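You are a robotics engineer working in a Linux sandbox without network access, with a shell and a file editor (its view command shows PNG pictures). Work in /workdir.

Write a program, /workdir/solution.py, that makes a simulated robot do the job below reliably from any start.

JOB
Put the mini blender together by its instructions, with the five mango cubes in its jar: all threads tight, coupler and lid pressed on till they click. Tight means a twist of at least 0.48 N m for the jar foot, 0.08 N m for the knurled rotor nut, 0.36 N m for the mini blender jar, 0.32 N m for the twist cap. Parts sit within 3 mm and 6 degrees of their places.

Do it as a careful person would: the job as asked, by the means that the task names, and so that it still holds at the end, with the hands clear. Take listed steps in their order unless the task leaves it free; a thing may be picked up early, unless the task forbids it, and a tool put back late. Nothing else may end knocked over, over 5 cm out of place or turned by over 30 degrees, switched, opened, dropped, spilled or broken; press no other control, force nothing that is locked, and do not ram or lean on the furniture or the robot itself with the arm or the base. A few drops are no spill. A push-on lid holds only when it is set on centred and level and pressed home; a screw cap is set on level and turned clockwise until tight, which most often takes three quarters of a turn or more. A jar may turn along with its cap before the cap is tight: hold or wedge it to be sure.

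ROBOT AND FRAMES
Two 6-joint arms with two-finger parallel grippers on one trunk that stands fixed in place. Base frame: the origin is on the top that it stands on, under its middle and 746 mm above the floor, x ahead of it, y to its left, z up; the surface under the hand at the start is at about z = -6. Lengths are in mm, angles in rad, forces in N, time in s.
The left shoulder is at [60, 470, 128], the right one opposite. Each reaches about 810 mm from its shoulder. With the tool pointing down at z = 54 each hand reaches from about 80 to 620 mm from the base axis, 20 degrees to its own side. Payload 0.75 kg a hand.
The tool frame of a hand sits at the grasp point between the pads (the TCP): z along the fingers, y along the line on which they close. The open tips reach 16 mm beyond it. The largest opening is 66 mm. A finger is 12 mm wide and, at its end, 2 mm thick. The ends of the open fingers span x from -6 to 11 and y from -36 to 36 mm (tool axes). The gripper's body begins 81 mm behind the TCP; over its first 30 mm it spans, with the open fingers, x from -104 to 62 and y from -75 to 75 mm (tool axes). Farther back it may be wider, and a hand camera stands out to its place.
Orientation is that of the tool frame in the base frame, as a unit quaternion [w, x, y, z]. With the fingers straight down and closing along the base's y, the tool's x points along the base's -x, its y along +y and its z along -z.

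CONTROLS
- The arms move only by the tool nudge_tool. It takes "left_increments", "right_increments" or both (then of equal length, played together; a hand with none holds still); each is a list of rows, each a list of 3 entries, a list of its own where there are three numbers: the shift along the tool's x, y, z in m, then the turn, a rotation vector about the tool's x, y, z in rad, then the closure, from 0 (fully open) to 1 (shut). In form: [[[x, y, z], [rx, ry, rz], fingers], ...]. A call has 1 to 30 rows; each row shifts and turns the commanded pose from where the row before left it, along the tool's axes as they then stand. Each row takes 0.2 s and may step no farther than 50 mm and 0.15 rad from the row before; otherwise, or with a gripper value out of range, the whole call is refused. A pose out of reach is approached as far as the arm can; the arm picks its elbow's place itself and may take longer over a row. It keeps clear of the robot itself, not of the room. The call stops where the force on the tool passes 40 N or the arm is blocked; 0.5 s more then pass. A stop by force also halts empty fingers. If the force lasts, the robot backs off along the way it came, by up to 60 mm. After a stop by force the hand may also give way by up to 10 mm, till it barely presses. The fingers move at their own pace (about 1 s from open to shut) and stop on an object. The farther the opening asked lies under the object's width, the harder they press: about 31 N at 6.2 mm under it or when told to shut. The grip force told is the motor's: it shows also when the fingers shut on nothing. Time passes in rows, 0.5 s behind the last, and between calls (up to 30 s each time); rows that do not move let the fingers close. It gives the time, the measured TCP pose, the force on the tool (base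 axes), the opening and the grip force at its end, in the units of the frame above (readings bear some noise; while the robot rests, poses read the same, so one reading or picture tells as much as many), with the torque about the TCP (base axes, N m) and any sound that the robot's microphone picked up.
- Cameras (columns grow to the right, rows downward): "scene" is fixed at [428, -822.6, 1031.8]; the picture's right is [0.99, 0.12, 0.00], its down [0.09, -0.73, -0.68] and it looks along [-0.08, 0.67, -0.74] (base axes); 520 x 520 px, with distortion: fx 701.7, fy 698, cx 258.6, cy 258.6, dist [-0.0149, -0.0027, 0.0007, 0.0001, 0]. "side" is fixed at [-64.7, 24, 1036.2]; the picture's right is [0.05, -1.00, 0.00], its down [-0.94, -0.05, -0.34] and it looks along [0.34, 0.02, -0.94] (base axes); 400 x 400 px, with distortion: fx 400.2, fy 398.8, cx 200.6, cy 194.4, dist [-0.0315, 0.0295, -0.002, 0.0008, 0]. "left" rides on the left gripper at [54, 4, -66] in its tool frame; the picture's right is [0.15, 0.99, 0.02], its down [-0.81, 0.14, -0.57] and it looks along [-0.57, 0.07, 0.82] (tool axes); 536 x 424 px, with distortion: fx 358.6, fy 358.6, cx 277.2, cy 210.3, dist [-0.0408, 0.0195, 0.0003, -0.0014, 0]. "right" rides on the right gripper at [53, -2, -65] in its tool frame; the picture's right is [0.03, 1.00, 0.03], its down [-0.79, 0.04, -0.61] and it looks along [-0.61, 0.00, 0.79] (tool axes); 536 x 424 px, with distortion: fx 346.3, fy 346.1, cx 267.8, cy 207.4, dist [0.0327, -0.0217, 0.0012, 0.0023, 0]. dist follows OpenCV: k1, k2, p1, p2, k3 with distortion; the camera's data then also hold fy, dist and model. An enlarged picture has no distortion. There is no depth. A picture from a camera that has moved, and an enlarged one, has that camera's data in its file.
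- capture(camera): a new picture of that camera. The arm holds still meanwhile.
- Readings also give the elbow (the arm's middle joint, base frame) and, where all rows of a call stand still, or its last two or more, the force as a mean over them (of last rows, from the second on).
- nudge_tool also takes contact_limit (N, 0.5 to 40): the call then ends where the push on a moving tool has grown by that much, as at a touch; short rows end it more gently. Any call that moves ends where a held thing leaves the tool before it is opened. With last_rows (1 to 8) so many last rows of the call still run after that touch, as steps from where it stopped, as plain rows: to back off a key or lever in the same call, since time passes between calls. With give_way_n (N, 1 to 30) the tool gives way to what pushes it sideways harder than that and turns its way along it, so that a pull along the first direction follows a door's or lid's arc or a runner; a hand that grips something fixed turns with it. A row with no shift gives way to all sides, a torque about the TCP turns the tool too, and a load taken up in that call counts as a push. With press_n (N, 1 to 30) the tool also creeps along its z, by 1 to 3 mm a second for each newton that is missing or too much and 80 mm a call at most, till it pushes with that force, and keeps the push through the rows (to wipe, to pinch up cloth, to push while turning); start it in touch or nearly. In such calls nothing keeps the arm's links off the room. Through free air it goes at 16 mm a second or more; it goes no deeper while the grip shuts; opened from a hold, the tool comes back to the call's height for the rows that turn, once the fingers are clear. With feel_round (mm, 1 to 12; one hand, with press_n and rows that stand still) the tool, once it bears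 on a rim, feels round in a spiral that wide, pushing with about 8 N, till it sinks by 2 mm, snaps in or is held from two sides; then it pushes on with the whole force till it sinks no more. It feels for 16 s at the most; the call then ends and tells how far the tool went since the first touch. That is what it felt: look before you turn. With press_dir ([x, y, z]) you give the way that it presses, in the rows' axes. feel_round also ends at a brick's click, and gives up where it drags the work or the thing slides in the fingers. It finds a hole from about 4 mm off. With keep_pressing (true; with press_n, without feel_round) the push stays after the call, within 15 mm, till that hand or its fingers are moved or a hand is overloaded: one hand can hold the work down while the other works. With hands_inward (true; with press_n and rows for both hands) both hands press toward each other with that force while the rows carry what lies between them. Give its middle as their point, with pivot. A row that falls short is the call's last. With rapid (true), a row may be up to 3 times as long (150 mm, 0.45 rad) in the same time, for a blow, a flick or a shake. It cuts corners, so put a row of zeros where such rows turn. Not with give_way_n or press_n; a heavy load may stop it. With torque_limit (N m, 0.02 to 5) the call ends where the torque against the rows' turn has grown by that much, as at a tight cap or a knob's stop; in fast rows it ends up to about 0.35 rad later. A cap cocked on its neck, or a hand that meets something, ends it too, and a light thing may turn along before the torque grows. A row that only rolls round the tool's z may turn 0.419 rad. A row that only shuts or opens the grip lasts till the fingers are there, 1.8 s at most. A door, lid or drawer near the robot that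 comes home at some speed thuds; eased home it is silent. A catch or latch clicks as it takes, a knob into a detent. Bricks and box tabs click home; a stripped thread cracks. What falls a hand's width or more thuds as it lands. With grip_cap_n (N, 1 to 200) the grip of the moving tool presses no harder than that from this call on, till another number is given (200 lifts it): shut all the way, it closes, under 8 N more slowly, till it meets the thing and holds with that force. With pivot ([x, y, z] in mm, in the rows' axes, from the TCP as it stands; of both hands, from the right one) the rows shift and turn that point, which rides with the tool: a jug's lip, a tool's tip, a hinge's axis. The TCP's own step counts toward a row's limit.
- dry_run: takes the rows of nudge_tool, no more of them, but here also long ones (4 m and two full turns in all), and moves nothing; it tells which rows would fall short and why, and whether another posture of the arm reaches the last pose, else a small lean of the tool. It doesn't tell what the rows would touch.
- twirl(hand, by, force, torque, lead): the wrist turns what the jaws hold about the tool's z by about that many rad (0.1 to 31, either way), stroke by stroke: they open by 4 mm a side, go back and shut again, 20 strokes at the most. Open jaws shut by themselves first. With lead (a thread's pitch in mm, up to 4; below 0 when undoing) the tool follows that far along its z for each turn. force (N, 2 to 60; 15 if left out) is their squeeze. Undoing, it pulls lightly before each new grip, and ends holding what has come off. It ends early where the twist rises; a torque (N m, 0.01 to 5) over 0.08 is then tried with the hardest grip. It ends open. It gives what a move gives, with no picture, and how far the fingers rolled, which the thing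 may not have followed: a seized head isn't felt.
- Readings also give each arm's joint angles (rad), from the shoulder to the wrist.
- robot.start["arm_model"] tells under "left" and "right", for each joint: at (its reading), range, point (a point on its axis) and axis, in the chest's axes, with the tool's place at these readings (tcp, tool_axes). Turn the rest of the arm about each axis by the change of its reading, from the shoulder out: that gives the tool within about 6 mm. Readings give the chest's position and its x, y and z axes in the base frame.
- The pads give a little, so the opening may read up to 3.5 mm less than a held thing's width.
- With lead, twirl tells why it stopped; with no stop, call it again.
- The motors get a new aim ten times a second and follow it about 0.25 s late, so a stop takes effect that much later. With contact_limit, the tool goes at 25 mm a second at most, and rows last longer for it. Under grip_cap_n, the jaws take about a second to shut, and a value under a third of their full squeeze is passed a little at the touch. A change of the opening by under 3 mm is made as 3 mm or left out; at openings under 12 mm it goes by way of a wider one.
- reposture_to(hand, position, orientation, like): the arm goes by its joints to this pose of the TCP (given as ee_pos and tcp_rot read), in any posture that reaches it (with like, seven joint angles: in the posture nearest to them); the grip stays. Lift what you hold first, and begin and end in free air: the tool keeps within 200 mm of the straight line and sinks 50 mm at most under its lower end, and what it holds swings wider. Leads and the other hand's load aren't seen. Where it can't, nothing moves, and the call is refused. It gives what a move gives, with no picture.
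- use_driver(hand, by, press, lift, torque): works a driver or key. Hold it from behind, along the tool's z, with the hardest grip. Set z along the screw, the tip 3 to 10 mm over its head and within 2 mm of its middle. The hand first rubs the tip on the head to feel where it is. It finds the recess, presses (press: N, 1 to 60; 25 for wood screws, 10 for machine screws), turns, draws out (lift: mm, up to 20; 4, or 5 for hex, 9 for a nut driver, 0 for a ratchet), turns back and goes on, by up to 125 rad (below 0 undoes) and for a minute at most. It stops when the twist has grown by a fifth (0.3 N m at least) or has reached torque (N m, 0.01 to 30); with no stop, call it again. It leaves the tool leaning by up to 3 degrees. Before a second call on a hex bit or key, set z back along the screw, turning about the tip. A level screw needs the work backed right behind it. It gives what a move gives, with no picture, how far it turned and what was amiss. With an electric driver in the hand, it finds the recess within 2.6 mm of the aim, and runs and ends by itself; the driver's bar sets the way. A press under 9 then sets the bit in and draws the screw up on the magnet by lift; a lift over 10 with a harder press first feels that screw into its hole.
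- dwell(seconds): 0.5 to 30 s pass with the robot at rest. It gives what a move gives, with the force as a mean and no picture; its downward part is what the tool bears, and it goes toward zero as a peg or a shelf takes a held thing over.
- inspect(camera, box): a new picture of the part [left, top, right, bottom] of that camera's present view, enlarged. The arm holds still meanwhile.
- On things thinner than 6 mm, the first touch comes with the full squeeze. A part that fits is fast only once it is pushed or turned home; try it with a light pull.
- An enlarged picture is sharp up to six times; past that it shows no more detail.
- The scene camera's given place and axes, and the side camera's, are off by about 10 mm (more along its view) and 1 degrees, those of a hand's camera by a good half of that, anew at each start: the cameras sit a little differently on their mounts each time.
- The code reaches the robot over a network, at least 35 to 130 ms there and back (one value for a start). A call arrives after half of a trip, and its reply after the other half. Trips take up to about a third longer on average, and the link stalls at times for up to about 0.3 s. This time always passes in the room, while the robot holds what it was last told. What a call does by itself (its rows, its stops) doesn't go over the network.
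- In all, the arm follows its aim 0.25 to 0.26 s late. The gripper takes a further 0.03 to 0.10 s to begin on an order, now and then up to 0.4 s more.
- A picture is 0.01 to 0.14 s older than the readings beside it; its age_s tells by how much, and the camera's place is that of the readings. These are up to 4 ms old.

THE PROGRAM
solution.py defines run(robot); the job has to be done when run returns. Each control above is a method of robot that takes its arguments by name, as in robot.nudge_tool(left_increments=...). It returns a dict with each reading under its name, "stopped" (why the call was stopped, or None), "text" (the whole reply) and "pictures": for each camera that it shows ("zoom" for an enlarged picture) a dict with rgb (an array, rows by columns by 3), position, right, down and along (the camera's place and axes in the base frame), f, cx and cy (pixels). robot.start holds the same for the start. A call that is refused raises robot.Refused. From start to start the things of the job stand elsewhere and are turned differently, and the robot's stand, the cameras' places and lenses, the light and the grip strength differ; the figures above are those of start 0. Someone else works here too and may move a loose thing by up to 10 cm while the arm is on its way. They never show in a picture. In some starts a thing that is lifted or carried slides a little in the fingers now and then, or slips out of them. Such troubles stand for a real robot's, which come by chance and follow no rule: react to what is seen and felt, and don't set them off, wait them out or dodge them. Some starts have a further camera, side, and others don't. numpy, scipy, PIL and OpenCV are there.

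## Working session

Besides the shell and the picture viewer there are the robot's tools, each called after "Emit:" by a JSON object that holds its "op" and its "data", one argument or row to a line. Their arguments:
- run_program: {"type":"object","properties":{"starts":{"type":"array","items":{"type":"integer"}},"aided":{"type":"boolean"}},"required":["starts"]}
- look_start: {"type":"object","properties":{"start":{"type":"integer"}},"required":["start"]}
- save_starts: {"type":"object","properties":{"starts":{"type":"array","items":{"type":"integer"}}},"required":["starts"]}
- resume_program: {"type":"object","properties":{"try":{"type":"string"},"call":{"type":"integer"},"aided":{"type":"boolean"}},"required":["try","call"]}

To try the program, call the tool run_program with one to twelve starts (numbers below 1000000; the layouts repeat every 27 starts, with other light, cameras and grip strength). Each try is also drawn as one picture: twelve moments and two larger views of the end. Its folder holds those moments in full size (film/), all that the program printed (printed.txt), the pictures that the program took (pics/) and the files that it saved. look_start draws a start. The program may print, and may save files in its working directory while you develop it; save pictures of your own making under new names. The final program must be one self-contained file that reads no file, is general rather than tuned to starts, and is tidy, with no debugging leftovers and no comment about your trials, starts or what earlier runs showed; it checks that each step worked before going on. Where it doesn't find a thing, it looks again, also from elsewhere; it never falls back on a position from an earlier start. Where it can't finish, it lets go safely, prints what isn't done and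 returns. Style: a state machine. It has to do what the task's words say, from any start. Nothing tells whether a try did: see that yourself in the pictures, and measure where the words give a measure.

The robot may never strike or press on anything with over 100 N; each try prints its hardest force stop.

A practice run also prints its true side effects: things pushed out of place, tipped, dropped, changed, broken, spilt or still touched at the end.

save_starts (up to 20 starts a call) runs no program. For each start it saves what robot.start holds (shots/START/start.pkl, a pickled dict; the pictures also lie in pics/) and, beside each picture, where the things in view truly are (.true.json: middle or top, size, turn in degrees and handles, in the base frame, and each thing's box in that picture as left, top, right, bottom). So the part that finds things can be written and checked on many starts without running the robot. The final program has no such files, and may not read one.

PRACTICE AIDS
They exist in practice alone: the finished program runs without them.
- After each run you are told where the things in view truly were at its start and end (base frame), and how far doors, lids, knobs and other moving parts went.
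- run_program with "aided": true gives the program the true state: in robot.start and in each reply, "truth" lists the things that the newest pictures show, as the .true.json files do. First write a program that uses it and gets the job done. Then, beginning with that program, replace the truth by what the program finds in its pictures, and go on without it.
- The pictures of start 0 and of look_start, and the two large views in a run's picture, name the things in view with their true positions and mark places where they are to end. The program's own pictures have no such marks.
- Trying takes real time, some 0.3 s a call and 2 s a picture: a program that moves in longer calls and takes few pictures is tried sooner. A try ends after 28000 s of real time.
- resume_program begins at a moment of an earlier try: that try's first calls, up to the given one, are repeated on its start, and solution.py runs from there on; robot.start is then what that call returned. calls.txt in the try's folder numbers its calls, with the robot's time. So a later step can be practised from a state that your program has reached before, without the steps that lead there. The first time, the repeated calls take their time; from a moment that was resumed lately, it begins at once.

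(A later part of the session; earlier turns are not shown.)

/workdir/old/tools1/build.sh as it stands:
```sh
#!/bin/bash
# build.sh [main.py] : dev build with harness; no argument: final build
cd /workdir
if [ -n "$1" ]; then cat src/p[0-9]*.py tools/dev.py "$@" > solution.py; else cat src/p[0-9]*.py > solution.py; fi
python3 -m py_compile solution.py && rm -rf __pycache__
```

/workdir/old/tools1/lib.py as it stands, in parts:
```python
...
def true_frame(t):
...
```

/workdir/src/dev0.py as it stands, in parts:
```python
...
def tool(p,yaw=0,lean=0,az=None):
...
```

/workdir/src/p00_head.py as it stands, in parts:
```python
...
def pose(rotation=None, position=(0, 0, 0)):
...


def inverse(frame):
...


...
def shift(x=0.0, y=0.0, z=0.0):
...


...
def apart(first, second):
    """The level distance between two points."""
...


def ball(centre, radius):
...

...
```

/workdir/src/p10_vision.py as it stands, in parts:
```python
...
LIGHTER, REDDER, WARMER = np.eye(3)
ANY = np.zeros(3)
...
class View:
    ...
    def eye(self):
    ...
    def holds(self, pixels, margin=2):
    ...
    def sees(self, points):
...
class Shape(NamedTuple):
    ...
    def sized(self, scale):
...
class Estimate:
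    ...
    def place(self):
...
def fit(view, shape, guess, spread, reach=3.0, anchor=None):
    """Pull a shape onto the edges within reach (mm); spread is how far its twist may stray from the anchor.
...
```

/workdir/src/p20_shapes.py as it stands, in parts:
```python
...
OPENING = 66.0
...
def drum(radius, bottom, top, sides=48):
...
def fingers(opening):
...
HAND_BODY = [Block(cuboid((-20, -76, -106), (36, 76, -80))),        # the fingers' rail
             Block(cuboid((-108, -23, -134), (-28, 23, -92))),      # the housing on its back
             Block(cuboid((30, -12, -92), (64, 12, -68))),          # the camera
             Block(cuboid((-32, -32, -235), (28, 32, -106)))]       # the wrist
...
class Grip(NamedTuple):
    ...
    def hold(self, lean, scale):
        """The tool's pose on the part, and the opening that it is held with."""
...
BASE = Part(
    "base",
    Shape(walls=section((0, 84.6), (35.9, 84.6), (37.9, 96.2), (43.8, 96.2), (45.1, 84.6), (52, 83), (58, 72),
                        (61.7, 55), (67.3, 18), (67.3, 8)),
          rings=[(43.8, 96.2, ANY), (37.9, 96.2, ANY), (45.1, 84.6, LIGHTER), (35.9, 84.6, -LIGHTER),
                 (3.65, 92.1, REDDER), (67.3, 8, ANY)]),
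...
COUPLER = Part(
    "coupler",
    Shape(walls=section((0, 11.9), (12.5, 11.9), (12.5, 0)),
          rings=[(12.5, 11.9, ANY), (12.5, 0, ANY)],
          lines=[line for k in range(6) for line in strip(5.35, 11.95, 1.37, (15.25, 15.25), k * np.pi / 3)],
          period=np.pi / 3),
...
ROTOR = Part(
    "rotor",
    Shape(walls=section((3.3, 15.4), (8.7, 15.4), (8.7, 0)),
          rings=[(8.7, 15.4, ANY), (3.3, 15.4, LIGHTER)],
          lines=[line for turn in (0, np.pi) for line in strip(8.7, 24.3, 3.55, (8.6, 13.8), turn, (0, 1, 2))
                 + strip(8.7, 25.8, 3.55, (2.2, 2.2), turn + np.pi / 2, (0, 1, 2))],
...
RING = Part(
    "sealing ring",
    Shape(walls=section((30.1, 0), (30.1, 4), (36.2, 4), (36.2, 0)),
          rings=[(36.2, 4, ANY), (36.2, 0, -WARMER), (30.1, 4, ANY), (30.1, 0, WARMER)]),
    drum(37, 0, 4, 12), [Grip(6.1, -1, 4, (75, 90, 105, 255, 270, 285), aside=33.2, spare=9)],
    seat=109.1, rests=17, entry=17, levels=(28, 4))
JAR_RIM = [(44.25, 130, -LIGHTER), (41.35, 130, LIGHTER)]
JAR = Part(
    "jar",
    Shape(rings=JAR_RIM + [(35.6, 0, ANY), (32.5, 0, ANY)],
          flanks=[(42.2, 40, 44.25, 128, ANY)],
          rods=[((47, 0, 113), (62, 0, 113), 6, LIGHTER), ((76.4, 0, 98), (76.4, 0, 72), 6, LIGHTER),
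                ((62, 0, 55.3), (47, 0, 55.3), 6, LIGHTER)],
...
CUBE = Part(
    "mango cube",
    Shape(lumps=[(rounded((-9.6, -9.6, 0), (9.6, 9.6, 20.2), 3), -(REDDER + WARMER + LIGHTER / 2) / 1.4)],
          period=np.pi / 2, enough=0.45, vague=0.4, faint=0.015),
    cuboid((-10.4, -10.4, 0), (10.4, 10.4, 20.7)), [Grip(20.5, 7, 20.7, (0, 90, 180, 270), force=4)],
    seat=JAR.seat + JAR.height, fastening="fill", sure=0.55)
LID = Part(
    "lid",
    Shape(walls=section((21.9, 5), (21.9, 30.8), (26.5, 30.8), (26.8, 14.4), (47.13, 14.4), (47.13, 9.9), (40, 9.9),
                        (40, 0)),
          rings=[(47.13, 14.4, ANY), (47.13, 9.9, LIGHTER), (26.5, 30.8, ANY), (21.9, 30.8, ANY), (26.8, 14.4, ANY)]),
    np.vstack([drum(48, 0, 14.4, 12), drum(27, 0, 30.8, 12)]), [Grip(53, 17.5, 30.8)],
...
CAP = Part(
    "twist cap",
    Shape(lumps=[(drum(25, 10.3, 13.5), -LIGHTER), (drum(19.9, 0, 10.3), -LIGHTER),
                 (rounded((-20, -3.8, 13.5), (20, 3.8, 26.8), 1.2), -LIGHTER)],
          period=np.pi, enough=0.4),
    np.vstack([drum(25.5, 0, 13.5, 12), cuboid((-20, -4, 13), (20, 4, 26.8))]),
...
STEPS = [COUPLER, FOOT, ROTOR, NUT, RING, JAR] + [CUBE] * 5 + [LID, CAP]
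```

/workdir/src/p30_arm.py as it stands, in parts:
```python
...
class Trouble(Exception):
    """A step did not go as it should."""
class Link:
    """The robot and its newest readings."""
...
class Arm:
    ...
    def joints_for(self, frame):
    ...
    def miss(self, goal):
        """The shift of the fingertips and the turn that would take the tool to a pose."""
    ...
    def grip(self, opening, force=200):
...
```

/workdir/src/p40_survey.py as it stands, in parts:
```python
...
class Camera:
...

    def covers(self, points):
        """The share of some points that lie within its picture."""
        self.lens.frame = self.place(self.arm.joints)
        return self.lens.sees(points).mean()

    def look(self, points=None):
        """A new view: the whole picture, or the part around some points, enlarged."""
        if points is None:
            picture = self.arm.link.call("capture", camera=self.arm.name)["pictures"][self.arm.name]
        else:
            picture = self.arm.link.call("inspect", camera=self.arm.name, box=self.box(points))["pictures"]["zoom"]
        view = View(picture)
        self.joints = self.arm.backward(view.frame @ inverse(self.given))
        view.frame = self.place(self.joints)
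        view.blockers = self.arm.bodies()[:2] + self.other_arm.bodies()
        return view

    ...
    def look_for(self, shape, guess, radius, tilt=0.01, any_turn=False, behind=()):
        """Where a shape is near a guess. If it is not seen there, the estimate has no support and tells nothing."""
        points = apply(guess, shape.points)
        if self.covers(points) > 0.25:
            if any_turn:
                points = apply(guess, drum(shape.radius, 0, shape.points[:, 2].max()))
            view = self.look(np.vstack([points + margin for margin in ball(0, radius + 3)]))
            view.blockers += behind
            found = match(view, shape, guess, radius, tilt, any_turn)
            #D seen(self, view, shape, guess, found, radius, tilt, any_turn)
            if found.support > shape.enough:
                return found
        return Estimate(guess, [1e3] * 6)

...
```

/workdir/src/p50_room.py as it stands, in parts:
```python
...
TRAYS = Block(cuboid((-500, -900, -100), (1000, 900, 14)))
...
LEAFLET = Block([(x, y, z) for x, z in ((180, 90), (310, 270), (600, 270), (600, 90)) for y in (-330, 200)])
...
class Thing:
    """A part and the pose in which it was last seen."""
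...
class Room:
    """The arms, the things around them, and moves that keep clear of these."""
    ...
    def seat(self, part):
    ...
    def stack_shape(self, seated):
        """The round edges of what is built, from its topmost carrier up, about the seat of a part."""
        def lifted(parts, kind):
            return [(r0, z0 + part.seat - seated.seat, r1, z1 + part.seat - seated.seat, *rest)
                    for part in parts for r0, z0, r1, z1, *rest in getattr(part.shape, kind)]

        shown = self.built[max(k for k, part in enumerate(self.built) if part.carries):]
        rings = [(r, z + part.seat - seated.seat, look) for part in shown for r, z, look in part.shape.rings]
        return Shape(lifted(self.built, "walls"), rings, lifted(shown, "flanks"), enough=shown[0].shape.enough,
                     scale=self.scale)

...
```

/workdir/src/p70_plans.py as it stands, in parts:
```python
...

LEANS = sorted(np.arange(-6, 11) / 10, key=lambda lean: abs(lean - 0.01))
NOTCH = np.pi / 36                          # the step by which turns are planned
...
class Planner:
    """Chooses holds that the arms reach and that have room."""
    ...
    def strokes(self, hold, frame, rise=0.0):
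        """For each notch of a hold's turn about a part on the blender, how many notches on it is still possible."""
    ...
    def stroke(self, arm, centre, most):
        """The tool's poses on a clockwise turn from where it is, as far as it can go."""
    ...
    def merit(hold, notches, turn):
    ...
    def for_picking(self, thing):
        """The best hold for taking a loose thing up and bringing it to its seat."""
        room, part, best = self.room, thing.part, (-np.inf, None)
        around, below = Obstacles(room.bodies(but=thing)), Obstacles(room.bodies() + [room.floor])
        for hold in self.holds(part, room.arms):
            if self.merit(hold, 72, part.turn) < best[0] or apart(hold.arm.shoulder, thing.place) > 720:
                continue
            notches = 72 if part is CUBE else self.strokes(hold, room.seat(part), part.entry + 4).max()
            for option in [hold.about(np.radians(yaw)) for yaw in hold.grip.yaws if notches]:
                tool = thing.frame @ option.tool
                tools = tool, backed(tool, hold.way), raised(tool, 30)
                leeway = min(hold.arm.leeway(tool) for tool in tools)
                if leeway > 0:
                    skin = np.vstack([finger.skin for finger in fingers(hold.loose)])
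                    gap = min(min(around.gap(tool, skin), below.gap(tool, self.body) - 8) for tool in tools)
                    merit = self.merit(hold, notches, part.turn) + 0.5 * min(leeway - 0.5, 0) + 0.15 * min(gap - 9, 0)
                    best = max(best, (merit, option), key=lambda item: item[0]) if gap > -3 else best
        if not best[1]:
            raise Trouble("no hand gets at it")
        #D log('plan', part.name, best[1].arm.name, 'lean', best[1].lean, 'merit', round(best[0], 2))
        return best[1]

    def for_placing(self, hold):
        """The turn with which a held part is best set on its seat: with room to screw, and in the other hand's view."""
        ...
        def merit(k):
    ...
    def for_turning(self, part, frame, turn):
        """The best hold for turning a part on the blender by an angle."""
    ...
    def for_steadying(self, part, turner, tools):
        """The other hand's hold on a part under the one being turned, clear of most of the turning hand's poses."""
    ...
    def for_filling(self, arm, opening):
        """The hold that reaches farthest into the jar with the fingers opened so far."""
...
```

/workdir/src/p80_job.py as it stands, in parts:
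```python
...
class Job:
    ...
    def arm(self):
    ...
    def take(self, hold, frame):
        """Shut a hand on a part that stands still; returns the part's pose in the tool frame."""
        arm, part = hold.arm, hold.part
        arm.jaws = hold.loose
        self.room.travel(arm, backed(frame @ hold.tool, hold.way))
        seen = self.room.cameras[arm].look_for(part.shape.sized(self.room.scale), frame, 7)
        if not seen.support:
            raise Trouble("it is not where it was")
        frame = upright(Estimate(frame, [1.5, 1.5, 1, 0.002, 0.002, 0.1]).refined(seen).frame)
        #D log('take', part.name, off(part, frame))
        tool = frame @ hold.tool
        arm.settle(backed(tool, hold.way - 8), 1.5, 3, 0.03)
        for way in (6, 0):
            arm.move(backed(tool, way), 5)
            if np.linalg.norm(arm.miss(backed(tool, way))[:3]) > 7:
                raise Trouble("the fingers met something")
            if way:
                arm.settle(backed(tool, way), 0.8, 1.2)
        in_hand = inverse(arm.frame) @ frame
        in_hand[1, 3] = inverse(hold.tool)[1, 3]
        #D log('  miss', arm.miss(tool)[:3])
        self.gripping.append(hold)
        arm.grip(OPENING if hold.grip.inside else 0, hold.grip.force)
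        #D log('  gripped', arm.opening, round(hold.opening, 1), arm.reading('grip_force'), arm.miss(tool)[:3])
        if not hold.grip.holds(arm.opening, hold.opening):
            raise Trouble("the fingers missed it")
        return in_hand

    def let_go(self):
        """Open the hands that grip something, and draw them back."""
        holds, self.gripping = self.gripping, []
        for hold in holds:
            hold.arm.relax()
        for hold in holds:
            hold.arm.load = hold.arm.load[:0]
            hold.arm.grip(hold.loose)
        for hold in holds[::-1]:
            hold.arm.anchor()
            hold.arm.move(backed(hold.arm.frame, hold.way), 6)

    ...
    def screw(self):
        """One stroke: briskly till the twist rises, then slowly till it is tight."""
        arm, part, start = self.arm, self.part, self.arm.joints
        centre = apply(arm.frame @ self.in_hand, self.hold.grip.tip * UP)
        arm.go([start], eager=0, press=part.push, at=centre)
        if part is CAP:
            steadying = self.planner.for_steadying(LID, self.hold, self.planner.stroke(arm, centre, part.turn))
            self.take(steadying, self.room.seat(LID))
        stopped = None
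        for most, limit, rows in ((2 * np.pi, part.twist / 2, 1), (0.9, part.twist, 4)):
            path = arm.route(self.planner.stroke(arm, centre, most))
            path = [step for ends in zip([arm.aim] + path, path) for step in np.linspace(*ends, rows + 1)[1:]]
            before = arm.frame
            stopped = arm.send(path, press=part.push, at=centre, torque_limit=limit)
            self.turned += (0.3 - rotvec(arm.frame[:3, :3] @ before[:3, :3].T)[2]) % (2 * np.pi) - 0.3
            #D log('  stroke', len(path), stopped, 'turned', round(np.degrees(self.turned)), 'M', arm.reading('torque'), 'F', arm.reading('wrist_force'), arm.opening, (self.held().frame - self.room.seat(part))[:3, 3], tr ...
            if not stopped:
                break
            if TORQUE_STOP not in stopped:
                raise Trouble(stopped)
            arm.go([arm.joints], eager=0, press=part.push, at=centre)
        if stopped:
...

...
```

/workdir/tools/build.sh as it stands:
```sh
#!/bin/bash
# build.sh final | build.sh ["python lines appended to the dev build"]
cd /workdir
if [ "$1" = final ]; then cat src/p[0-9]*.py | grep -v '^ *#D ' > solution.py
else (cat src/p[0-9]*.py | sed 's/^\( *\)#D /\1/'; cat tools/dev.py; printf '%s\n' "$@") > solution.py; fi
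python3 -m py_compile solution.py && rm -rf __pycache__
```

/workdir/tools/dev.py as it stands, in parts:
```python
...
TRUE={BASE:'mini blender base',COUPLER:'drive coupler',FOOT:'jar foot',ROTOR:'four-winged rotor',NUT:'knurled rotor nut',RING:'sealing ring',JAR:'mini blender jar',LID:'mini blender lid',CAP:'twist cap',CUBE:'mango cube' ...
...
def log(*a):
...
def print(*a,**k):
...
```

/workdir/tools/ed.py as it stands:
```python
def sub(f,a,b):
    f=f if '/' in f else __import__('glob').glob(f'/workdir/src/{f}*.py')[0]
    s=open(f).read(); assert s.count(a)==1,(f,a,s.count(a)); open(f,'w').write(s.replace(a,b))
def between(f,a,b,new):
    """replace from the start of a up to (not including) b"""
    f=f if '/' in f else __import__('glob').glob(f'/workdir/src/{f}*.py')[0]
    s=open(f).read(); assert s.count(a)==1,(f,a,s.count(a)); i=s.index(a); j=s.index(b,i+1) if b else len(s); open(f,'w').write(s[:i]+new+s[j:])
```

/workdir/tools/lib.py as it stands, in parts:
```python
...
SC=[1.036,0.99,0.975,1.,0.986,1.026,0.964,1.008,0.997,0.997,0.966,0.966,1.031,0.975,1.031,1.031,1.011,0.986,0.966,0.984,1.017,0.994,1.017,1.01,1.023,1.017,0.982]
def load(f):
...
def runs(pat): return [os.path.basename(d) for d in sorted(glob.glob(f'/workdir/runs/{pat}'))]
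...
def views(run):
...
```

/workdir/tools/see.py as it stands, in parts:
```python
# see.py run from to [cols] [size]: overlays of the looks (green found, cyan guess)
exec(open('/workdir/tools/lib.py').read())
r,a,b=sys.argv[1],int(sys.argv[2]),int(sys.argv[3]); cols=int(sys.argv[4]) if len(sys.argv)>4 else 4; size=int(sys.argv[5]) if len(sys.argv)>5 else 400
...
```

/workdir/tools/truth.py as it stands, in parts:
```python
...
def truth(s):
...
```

View /tmp/m.png

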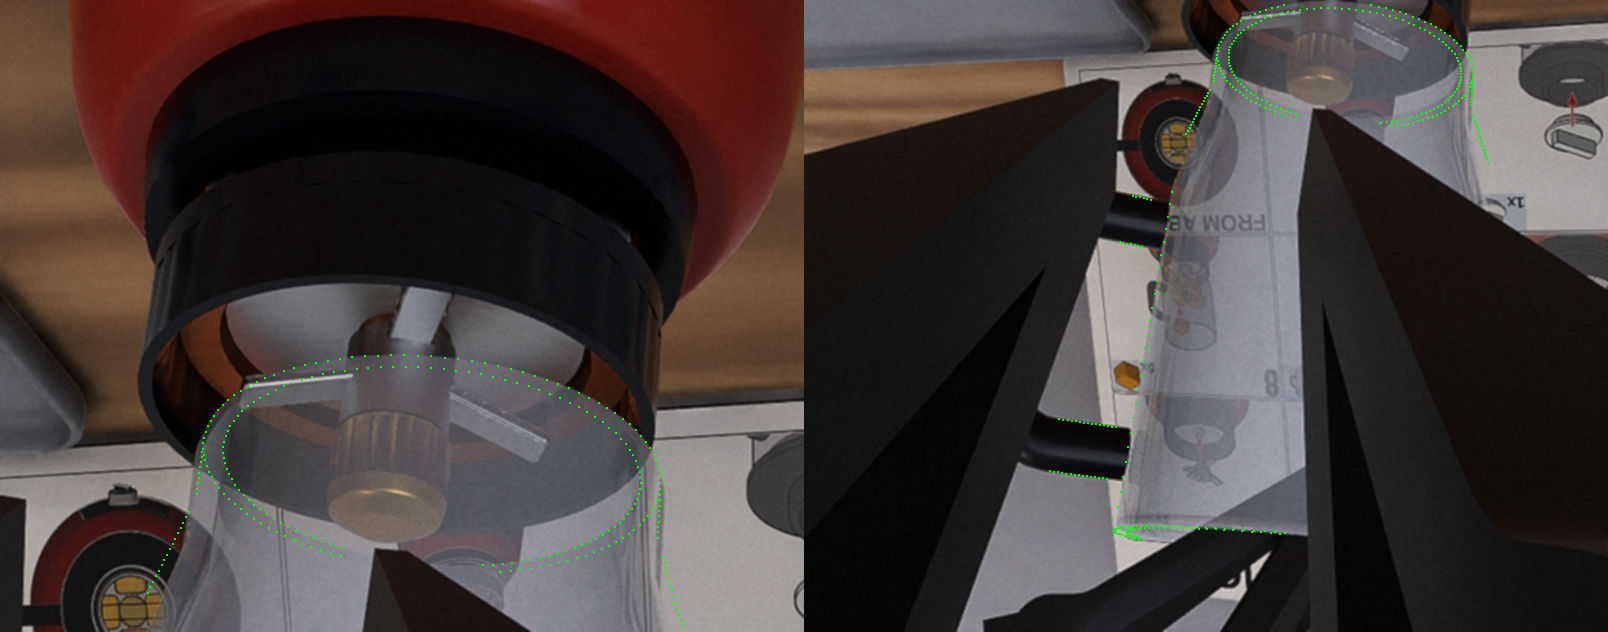

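```bash
cd /workdir && python3 - <<'E'
exec(open('/workdir/tools/ed.py').read())
between('p80',"        in_hand = inverse(arm.frame) @ frame\n","    def let_go",'''        #D log('  miss', arm.miss(tool)[:3])
        self.gripping.append(hold)
        arm.grip(OPENING if hold.grip.inside else 0, hold.grip.force)
        #D log('  gripped', arm.opening, round(hold.opening, 1), arm.miss(tool)[:3])
        if not hold.grip.holds(arm.opening, hold.opening):
            raise Trouble("the fingers missed it")
        centred = np.eye(3)[:2] if hold.grip.inside else tool[None, :3, 1]
        return inverse(arm.frame) @ shift(*-centred.T @ centred @ arm.miss(tool)[:3]) @ frame

''')
sub('p70',"np.arange(-6, 11) / 10","np.arange(-10, 11) / 10")
sub('p70','''            if self.merit(hold, 72, part.turn) < best[0] or apart(hold.arm.shoulder, thing.place) > 720:
                continue
''','''            if self.merit(hold, 72, part.turn) < best[0] or apart(hold.arm.shoulder, thing.place) > 720:
                continue
            if room.cameras[hold.arm].covers(ball(0, 15), hold.tool) < 1:
                continue
''')
between('p40',"    def covers","    def look(",'''    def covers(self, points, tool):
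        """The share of some points that lie within its picture with the tool at a pose."""
        self.lens.frame = tool @ self.mount
        return self.lens.sees(points).mean()

''')
sub('p40',"if self.covers(points) > 0.25:","if self.covers(points, self.arm.frame) > 0.25:")
sub('p50',"""enough=shown[0].shape.enough,
                     scale=self.scale)""","""scale=self.scale,
                     enough=min(shown[0].shape.enough, 0.45))""")
E
cat > /tmp/a.py <<'E'
exec(open('/workdir/tools/lib.py').read())
A=JAR.shape._replace(flanks=[(42.4,48,44.25,128,ANY),(35.6,2,35.6,20,ANY)])
B=A._replace(rings=JAR_RIM+[(35.6,0,-LIGHTER),(32.5,0,LIGHTER)])
for r in runs('04[467]*'):
  for o in views(r):
    if o.kind is JAR:
        print(r,o.n,np.array([fit(o.view,s.sized(o.scale),o.found.frame,[3,3,3,.01,.01,.1],1.5)[2] for s in (JAR.shape,A,B)]))
E
python3 /tmp/a.py
cat > tools/plan.py <<'E'
# offline planner check on saved starts
exec(open('/workdir/tools/lib.py').read())
def room_of(s):
    start=pickle.load(open(f'/workdir/shots/{s}/start.pkl','rb'))
    room=Room(Link(types.SimpleNamespace(start=start))); T=truth(s); T=T if isinstance(T,list) else [x for v in T.values() for x in (v if isinstance(v,list) else [v])]
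    inv={v:k for k,v in TRUE.items()}
    things=[Thing(inv[t['name']],true_frame(t)) for t in T if t['name'] in inv]
    b=[t for t in things if t.part is BASE][0]; b.frame=shift(*b.place)
    room.base=b; room.built=[BASE]; room.table=b.place[2]; room.loose=[t for t in things if t is not b]
    room.survey.values[0]=SC[s%27]; room.floor=TRAYS,shift(z=room.table); room.fixtures.append((LEAFLET,b.frame))
    return room
if __name__=='__main__':
  for s in eval(sys.argv[1]):
    room=room_of(s); P=Planner(room); out=[]
    for part in STEPS:
        th=[t for t in room.loose if t.part is part]
        if not th: out.append(part.name[:3]+' ?'); continue
        try:
            h=P.for_picking(th[0]); P.for_placing(h); room.loose.remove(th[0])
            txt=f'{part.name.split()[-1][:4]} {h.arm.name[0]}{h.lean:.1f}'+'*'*part.grips.index(h.grip)
            if part.turn:
                txt+=f'/{P.strokes(h,room.seat(part),part.entry+4).max()*5}'
                g=P.for_turning(part,room.seat(part),part.turn); txt+=f'>{g.arm.name[0]}{g.lean:.1f}/{P.strokes(g,room.seat(part))[0]*5}'
            if part is CUBE:
                g=P.for_filling(h.arm,h.opening+6); txt+=f'>{g.lean:.1f}'+'*'*JAR.grips.index(g.grip)
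            out.append(txt.replace('cube ','').replace('0.','.'))
        except Trouble as t: out.append(f'!!{part.name}:{t}')
        if part is not CUBE: room.built.append(part)
    print(s,' '.join(out),flush=True)
E
export OMP_NUM_THREADS=1; cat tools/truth.py; time (python3 tools/plan.py "range(14)" > /tmp/p1 & python3 tools/plan.py "range(14,27)" > /tmp/p2; wait); cat /tmp/p1 /tmp/p2
```

```text
044_start0 79 [0.25 0.25 0.2 ]
044_start0 96 [0.33 0.34 0.23]
044_start0 97 [0.33 0.36 0.27]
044_start0 98 [0.36 0.37 0.27]
044_start34 50 [0.64 0.64 0.53]
046_start1 60 [0.67 0.66 0.57]
046_start8 42 [0.6  0.58 0.47]
047_start1 500 [0.71 0.69 0.57]
047_start1 502 [0.69 0.68 0.56]
047_start1 507 [0.62 0.59 0.59]
047_start1 516 [0.42 0.43 0.43]
047_start1 517 [0.47 0.49 0.35]
047_start1 530 [0.48 0.45 0.45]
047_start1 531 [0.36 0.36 0.26]
import json,glob
def truth(s):
    T={}
    for f in glob.glob(f'/workdir/shots/{s}/pics/*.true.json'):
        for t in json.load(open(f))['things']:
            T[(t['name'],tuple(t['centre']))]=t
    return list(T.values())
0 coup l.0 foot l.4/180>l.4/140 roto l.0 nut l.1/180>l.1/180 ring l.0 jar r-.8*/10>l.8/150 !!mango cube:its seat is out of reach !!mango cube:its seat is out of reach !!mango cube:its seat is out of reach !!mango cube:its seat is out of reach !!mango cube:its seat is out of reach lid l.4 cap r.8/20>l.6/105
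1 coup l.0 foot l.4/330>l.4/225 roto l.0 nut r.6/115>l.0/335 ring l.0 jar r-.7/35>l.0/335 !!mango cube:its seat is out of reach !!mango cube:its seat is out of reach !!mango cube:its seat is out of reach !!mango cube:its seat is out of reach !!mango cube:its seat is out of reach lid l-.4 cap r.8/85>l.1/140
2 coup l.0 foot l.4/185>l.4/150 roto l.0 nut r.7/140>l.1/185 ring l.0 jar r-.7/40>l.7/145 !!mango cube:its seat is out of reach !!mango cube:its seat is out of reach !!mango cube:its seat is out of reach !!mango cube:its seat is out of reach !!mango cube:its seat is out of reach lid r-.6 cap r.8/90>l.6/115
3 coup l.0 foot l.4/180>l.4/155 roto l.0 nut r.0/335>r.0/335 ring l.0 jar r.2/50>r.6/150 !!mango cube:its seat is out of reach !!mango cube:its seat is out of reach !!mango cube:its seat is out of reach !!mango cube:its seat is out of reach !!mango cube:its seat is out of reach lid r-.3 cap r.6/130>l.8/130
4 coup l.0 foot l.4/215>l.4/165 roto l.0 nut r.7/135>l.0/335 ring l.0 jar r-.7/35>l.5/150 !!mango cube:its seat is out of reach !!mango cube:its seat is out of reach !!mango cube:its seat is out of reach !!mango cube:its seat is out of reach !!mango cube:its seat is out of reach lid l-.4 cap r.8/85>l.5/120
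5 coup l.0 foot l.4/245>l.4/180 roto l.0 nut r.6/120>l.0/335 ring l.0 jar r-.7/30>l.4/160 !!mango cube:its seat is out of reach !!mango cube:its seat is out of reach !!mango cube:its seat is out of reach !!mango cube:its seat is out of reach !!mango cube:its seat is out of reach lid r.6 cap r.7/55>l.4/120
6 coup l.0 !!jar foot:no hand gets at it roto l.0 nut l.0/335>l.0/335 ring l.0 jar r-.6/50>l.3/160 !!mango cube:its seat is out of reach !!mango cube:its seat is out of reach !!mango cube:its seat is out of reach !!mango cube:its seat is out of reach !!mango cube:its seat is out of reach lid r.4 cap r.7/110>l.4/130
7 coup l.0 foot l.4/195>l.4/165 roto l.0 nut l.0/335>l.0/335 ring l.0 jar r-.4/65>r.4/145 !!mango cube:its seat is out of reach !!mango cube:its seat is out of reach !!mango cube:its seat is out of reach !!mango cube:its seat is out of reach !!mango cube:its seat is out of reach lid r-.2 cap r.5/130>l.7/130
8 coup l.0 foot l.4/160>l.4/150 roto l-.1 nut r.4/270>r-.1/340 ring l.0 jar r.0/330>r.0/330 !!mango cube:its seat is out of reach !!mango cube:its seat is out of reach !!mango cube:its seat is out of reach !!mango cube:its seat is out of reach !!mango cube:its seat is out of reach lid r-.1 cap r.3/140>l1.0/135
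9 coup l-.1 foot l.4/135>l.4/135 roto l-.2 nut r.0/330>r.0/330 ring l.0 jar r.2/55>r.7/160 !!mango cube:its seat is out of reach !!mango cube:its seat is out of reach !!mango cube:its seat is out of reach !!mango cube:its seat is out of reach !!mango cube:its seat is out of reach lid r-.3 cap r.6/130>l1.0/125
10 coup l.0 foot l.4/185>l.4/150 roto l.0 nut l.1/180>l.1/180 ring l.0 jar r-.7/45>l.7/145 !!mango cube:its seat is out of reach !!mango cube:its seat is out of reach !!mango cube:its seat is out of reach !!mango cube:its seat is out of reach !!mango cube:its seat is out of reach lid r.5 cap r.8/100>l.6/115
11 coup l.0 foot l.4/160>l.4/140 roto l-.1 nut l.4/155>l.4/155 ring l.0 jar r-.7/55>l.7/130 !!mango cube:its seat is out of reach !!mango cube:its seat is out of reach !!mango cube:its seat is out of reach !!mango cube:its seat is out of reach !!mango cube:its seat is out of reach lid r.4 cap r.8/120>l.7/115
12 coup l.0 foot l.4/185>l.4/160 roto l.0 nut l.1/195>r.0/335 ring l.0 jar r-.4/65>r.4/145 !!mango cube:its seat is out of reach !!mango cube:its seat is out of reach !!mango cube:its seat is out of reach !!mango cube:its seat is out of reach !!mango cube:its seat is out of reach lid r-.2 cap r.5*/125>l.8/135
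13 coup l.0 !!jar foot:no hand gets at it roto l.0 nut r.4/165>l.0/335 ring l.0 jar r-.5/50>l.6/155 !!mango cube:its seat is out of reach !!mango cube:its seat is out of reach !!mango cube:its seat is out of reach !!mango cube:its seat is out of reach !!mango cube:its seat is out of reach lid r.4 cap r.7*/120>l.6/125
14 coup l.0 foot l.4/200>l.4/165 roto l.0 nut r.1/185>l.0/335 ring l.0 jar r-.5/55>l.6/145 !!mango cube:its seat is out of reach !!mango cube:its seat is out of reach !!mango cube:its seat is out of reach !!mango cube:its seat is out of reach !!mango cube:its seat is out of reach lid r-.3 cap r.8*/130>l.7/130
15 coup l-.1 foot l.4/125>r.4/135 roto l-.2 nut r.0/335>r.0/335 ring l.0 jar r-.5/60>r.7/155 !!mango cube:its seat is out of reach !!mango cube:its seat is out of reach !!mango cube:its seat is out of reach !!mango cube:its seat is out of reach !!mango cube:its seat is out of reach lid r-.3 cap r.5/110>l1.0/125
16 coup l.0 foot l.4/190>l.4/160 roto l.0 nut r.1/195>l.0/335 ring l.0 jar r-.5/55>l.6/140 !!mango cube:its seat is out of reach !!mango cube:its seat is out of reach !!mango cube:its seat is out of reach !!mango cube:its seat is out of reach !!mango cube:its seat is out of reach lid r.3 cap r.7/125>l.7/130
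17 coup l.0 foot l.4/260>l.4/185 roto l.0 nut r.7/120>l.0/330 ring l.0 jar r-.7/25>l.2/180 !!mango cube:its seat is out of reach !!mango cube:its seat is out of reach !!mango cube:its seat is out of reach !!mango cube:its seat is out of reach !!mango cube:its seat is out of reach lid l-.3 cap r.9/90>l.4/130
18 coup l.0 foot l.4/260>l.4/190 roto l.0 nut r.4/135>l.0/330 ring l.0 jar r-.7/55>l.2/180 !!mango cube:its seat is out of reach !!mango cube:its seat is out of reach !!mango cube:its seat is out of reach !!mango cube:its seat is out of reach !!mango cube:its seat is out of reach lid r.5 cap r.7/100>l.3/125
19 coup l.0 foot l.4/185>l.4/145 roto l.0 nut l.1/190>l.1/190 ring l.0 jar r-.7/30>l.7/145 !!mango cube:its seat is out of reach !!mango cube:its seat is out of reach !!mango cube:its seat is out of reach !!mango cube:its seat is out of reach !!mango cube:its seat is out of reach lid l-.4 cap r.7/60>l.7/120
20 coup l.0 foot l.4/210>l.4/165 roto l.0 nut l.0/335>l.0/335 ring l.0 jar r-.7/45>l.5/145 !!mango cube:its seat is out of reach !!mango cube:its seat is out of reach !!mango cube:its seat is out of reach !!mango cube:its seat is out of reach !!mango cube:its seat is out of reach lid l-.4 cap r.8*/95>l.5/115
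21 coup l.0 foot l.4/165>l.4/135 roto l-.1 nut r.5/95>l.3/150 ring l.0 jar r-.7/30>l.7/130 !!mango cube:its seat is out of reach !!mango cube:its seat is out of reach !!mango cube:its seat is out of reach !!mango cube:its seat is out of reach !!mango cube:its seat is out of reach lid l-.4 cap r.7/55>l.7/110
22 coup l.0 foot l.4/195>l.4/160 roto l.0 nut r.3/165>l.0/335 ring l.0 jar r-.5/50>l.6/145 !!mango cube:its seat is out of reach !!mango cube:its seat is out of reach !!mango cube:its seat is out of reach !!mango cube:its seat is out of reach !!mango cube:its seat is out of reach lid r.4 cap r.7/115>l.6/125
23 coup l.0 !!jar foot:no hand gets at it roto l.0 nut r.6/140>l.3/165 ring l.0 jar r-.7/45>l.8/145 !!mango cube:its seat is out of reach !!mango cube:its seat is out of reach !!mango cube:its seat is out of reach !!mango cube:its seat is out of reach !!mango cube:its seat is out of reach lid r.5 cap r.8*/100>l.7/115
24 coup l.0 foot l.4/185>l.4/150 roto l.0 nut r.5/145>l.1/180 ring l.0 jar r-.6/45>l.8/150 !!mango cube:its seat is out of reach !!mango cube:its seat is out of reach !!mango cube:its seat is out of reach !!mango cube:its seat is out of reach !!mango cube:its seat is out of reach lid r.5 cap r.7/95>l.7/120
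25 coup l.0 foot l.4/225>l.4/170 roto l.0 nut r.7/135>l.0/335 ring l.0 jar r-.7/40>l.5/155 !!mango cube:its seat is out of reach !!mango cube:its seat is out of reach !!mango cube:its seat is out of reach !!mango cube:its seat is out of reach !!mango cube:its seat is out of reach lid l-.4 cap r.8/90>l.5/120
26 coup l.0 foot l.4/260>l.4/190 roto l.0 nut l.0/330>l.0/330 ring l.0 jar r-.7/45>l.1/170 !!mango cube:its seat is out of reach !!mango cube:its seat is out of reach !!mango cube:its seat is out of reach !!mango cube:its seat is out of reach !!mango cube:its seat is out of reach lid r.5 cap r.6/65>l.3/125
real	1m56.420s
user	3m41.244s
sys	0m0.120s
```

```bash
cd /workdir && python3 - <<'E'
exec(open('/workdir/tools/ed.py').read())
sub('p70','''            if room.cameras[hold.arm].covers(ball(0, 15), hold.tool) < 1:
                continue
''','''            blind = 1 - room.cameras[hold.arm].covers(drum(0.7 * part.girth, 0, 0), hold.tool)
''')
sub('p70','''merit = self.merit(hold, notches, part.turn) + 0.5 * min(leeway - 0.5, 0) + 0.15 * min(gap - 9, 0)
''','''merit = self.merit(hold, notches, part.turn) - 2 * blind
                    merit += 0.5 * min(leeway - 0.5, 0) + 0.15 * min(gap - 9, 0)
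''')
sub('/workdir/tools/plan.py',"P.for_placing(h);","part is CUBE or P.for_placing(h);")
sub('/workdir/tools/plan.py',"            if part is CUBE:\n","""            if part is CAP:
                for hh,F in ((h,room.seat(part)@P.for_placing(h)),(g,room.seat(part))):
                    hh.arm.aim=hh.arm.joints_for(F@hh.tool); room.other[hh.arm].bodies=lambda:[(TRAYS,np.eye(4))]
                    tools=P.stroke(hh.arm,F[:3,3],part.turn); st=P.for_steadying(LID,hh,tools)
                    room.other[hh.arm].bodies=lambda:[(b,room.seat(LID)@st.tool) for b in fingers(53)+HAND_BODY]
                    hh.arm.jaws=0; room.arms[0].link.readings[hh.arm.name+'_opening']=hh.opening
                    txt+=f' [{st.lean:.1f} {len(P.stroke(hh.arm,F[:3,3],part.turn))*5}]'
            if part is CUBE:
""")
sub('/workdir/tools/plan.py',"            out.append(txt","            if part not in (COUPLER,ROTOR,RING): out.append(txt")
E
tools/build.sh "STOP=':recover'" "RESUME=('047_start1',502)"; export OMP_NUM_THREADS=1; python3 tools/plan.py "range(14)" > /tmp/p1 & python3 tools/plan.py "range(14,27)" > /tmp/p2; wait; cat /tmp/p1 /tmp/p2 | sed -E 's/foot l.4[^ ]* //; s/nut [^ ]* //'
```

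```text
0 jar r-.8*/10>l.8/150 r.0>.8* r.0>.8* r.0>.8* r.0>.8* r.0>.8* lid l.4 cap r.9/55>l.6/105 [-1.1 55] [-1.3 105]
1 jar r-.7/35>l.0/335 r.0>.6 l.0>.0 r.0>.6 r.0>.6 r.0>.6 lid l-.4 cap r.8/85>l.1/140 [-1.3 85] [-1.3 105]
2 jar r-.7/40>l.7/145 r-.2>.5 l.0>.3 r.0>.5 r.0>.5 r.0>.5 lid r-.6 cap r.8/90>l.6/115 [-1.1 90] [-1.3 105]
3 jar r.3/110>r.6/150 r-.1>.3 r.0>.3 r.0>.3 l.0>.3 r-.1>.3 lid r-.3 cap r.6/130>l.8/130 [-1.3 105] [-1.3 105]
4 jar r-.7/35>l.5/150 r-.1>.6 r.0>.6 l.0>.2 r.0>.6 r.0>.6 lid l-.4 cap r.8/85>l.5/120 [-1.3 85] [-1.1 105]
5 jar r-.7/30>l.4/160 l.0>.2 r.0>.6 r.0>.6 r.0>.6 r.0>.6 lid l-.5 cap r.8/80>l.4/120 [-1.1 80] [-1.1 105]
6 jar r-.6/50>l.3/160 r.0>.4 r.0>.4 r.0>.4 r.0>.4 r.0>.4 lid r-.4 cap r.8/120>l.4/130 [-1.1 105] [-1.1 105]
7 jar r-.4/65>r.4/145 r.0>.2 r.0>.2 r.0>.2 r.0>.2 r.0>.2 lid r-.2 cap r.5/130>l.7/130 [-1.1 105] [-1.3 105]
8 jar r.0/330>r.0/330 r.0>.1 l.0>.4 r-.3>.1 r.0>.1 r.0>.1 lid r-.1 cap r.3/140>l1.0/135 [-1.3 105] [-1.1 105]
9 jar r.3/110>r.7/160 l.0>.5 r.0>.3 r.0>.3 r.0>.3 r.0>.3 lid r-.3 cap r.6/130>l1.0/125 [-1.3 105] [-1.1 105]
10 jar r-.7/45>l.7/145 r.0>.5 r.0>.5 r.0>.5 r.0>.5 r.0>.5 lid r.5 cap r.8/100>l.6/115 [-1.3 100] [-1.3 105]
11 jar r-.7/55>l.7/130 r.2>.4 r.0>.4 r.0>.4 r.0>.4 r.0>.4 lid r-.4 cap r.8/120>l.7/115 [-1.3 105] [-1.3 105]
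12 jar r-.4/65>r.4/145 r-.1>.2 r.0>.2 r-.1>.2 r.0>.2 r.0>.2 lid r-.2 cap r.5*/125>l.8/135 [-1.3 105] [-1.3 105]
13 jar r-.5/50>l.6/155 r.0>.4 r.0>.4 l.0>.3 r.0>.4 r.0>.4 lid r.4 cap r.7*/120>l.6/125 [-1.1 60] [-1.3 105]
14 jar r-.5/55>l.6/145 l.0>.3 r.0>.3 r.0>.3 r.0>.3 r-.1>.3 lid r-.3 cap r.8*/130>l.7/130 [-1.1 65] [-1.3 105]
15 jar r.3/100>r.7/155 l.0>.5 r.0>.3 r.0>.3 r.0>.3 r-.1>.3 lid r-.3 cap r.5/110>l1.0/125 [-1.3 105] [-1.1 105]
16 jar r-.5/55>l.6/140 l.0>.3 r.0>.3 r-.3>.3 r.0>.3 r.0>.3 lid r.3 cap r.7/125>l.7/130 [-1.3 105] [-1.3 105]
17 jar r-.7/25>l.2/180 r.0>.6 r.0>.6 l.0>.1 r.0>.6 r.0>.6 lid l-.3 cap r.9/90>l.4/130 [-1.1 90] [-1.1 105]
18 jar r-.7/55>l.2/180 r.0>.4 l.0>.1 r.0>.4 r.0>.4 r.0>.4 lid r-.5 cap r.7/100>l.3/125 [-1.3 95] [-1.3 105]
19 jar r-.7/30>l.7/145 r.0>.6 r.0>.6 r.0>.6 r.0>.6 r.0>.6 lid l-.4 cap r.7/60>l.7/120 [-.9 60] [-1.3 105]
20 jar r-.7/45>l.5/145 r.0>.5 r.0>.5 r.0>.5 r.0>.5 r.0>.5 lid l-.4 cap r.8*/95>l.5/115 [-1.3 95] [-1.1 105]
21 jar r-.7/30>l.7/130 l.0>.4 r.0>.6 r.0>.6 r.0>.6 r.0>.6 lid l-.4 cap r.7/55>l.7/110 [-1.1 55] [-1.3 105]
22 jar r-.5/50>l.6/145 r.0>.4 r.0>.4 r.0>.4 l.0>.3 r-.1>.4 lid r.4 cap r.7/115>l.6/125 [-1.3 105] [-1.1 105]
23 jar r-.7/45>l.8/145 r.0>.5 r-.1>.5 l.0>.4 r.0>.5 r-.2>.5 lid r.5 cap r.8*/100>l.7/115 [-1.3 95] [-1.3 105]
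24 jar r-.6/45>l.8/150 r.0>.5 l.0>.3 r.0>.5 r.0>.5 r.0>.5 lid r.5 cap r.7/95>l.7/120 [-1.3 100] [-1.3 105]
25 jar r-.7/40>l.5/155 r.0>.6 l.0>.2 r.0>.6 r.0>.6 r.0>.6 lid l-.4 cap r.8/90>l.5/120 [-1.3 90] [-1.1 105]
26 jar r-.7/45>l.1/170 r.0>.5 r.0>.5 r.0>.5 r.0>.5 r.0>.5 lid r.5 cap r.8/105>l.3/125 [-1.3 95] [-1.3 105]
```

Emit:
{"op": "resume_program", "data": {
  "try": "047_start1",
  "call": 502,
  "aided": true
}}

```text
start 1: the program ran to its end; ended at 1316 s after 237 calls; force stops 0; side effects: none; picture: runs/048_start1/film.png
truly, at the start (base frame, mm): mini blender base middle [315.0, 88.0, 43.0], turned 100.0 degrees; four-winged rotor middle [282.0, 394.0, 7.0], turned -156.0 degrees; sealing ring middle [429.0, 393.0, 24.0], turned 77.0 degrees; mango cube middle [279.0, -289.0, 17.0], turned -31.0 degrees; mango cube middle [315.0, 331.0, 9.0], turned 89.0 degrees; mango cube middle [326.0, -282.0, 17.0], turned -90.0 degrees; mango cube middle [280.0, -250.0, 17.0], turned -104.0 degrees; mango cube middle [152.0, -254.0, 5.0], turned 67.0 degrees; drive coupler middle [270.0, 253.0, 7.0], turned 90.0 degrees; jar foot middle [436.0, 268.0, 24.0], turned 10.0 degrees; knurled rotor nut middle [340.0, -232.0, 15.0], turned 108.0 degrees; mini blender jar middle [450.0, -186.0, 63.0], turned 136.0 degrees; mini blender lid middle [294.0, -135.0, 14.0], turned -166.0 degrees; twist cap middle [448.0, -309.0, 12.0], turned 149.0 degrees; small fruit board middle [320.0, -270.0, 3.0], turned 89.0 degrees; blender jar tray middle [366.0, -203.0, 2.0], turned -91.0 degrees
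truly, at the end (base frame, mm): mini blender base middle [318.0, 88.0, 43.0], turned 56.0 degrees; four-winged rotor middle [318.0, 87.0, 114.0], turned 50.0 degrees; sealing ring middle [429.0, 393.0, 24.0], turned 77.0 degrees; mango cube middle [328.0, 106.0, 131.0], turned -46.0 degrees; mango cube middle [316.0, 89.0, 148.0], turned 122.0 degrees; mango cube middle [335.0, 109.0, 150.0], turned -123.0 degrees; mango cube middle [336.0, 87.0, 119.0], turned 109.0 degrees; mango cube middle [314.0, 109.0, 116.0], turned 78.0 degrees; drive coupler middle [318.0, 88.0, 87.0], turned -11.0 degrees; jar foot middle [318.0, 88.0, 104.0], turned -118.0 degrees; knurled rotor nut middle [318.0, 88.0, 130.0], turned 124.0 degrees; mini blender jar middle [316.0, 69.0, 171.0], turned -96.0 degrees; mini blender lid middle [294.0, -135.0, 14.0], turned -166.0 degrees; twist cap middle [448.0, -309.0, 12.0], turned 149.0 degrees; blender jar tray middle [366.0, -203.0, 2.0], turned -91.0 degrees; small fruit board middle [320.0, -270.0, 3.0], turned 89.0 degrees
lid, pick: there is no clear way
```

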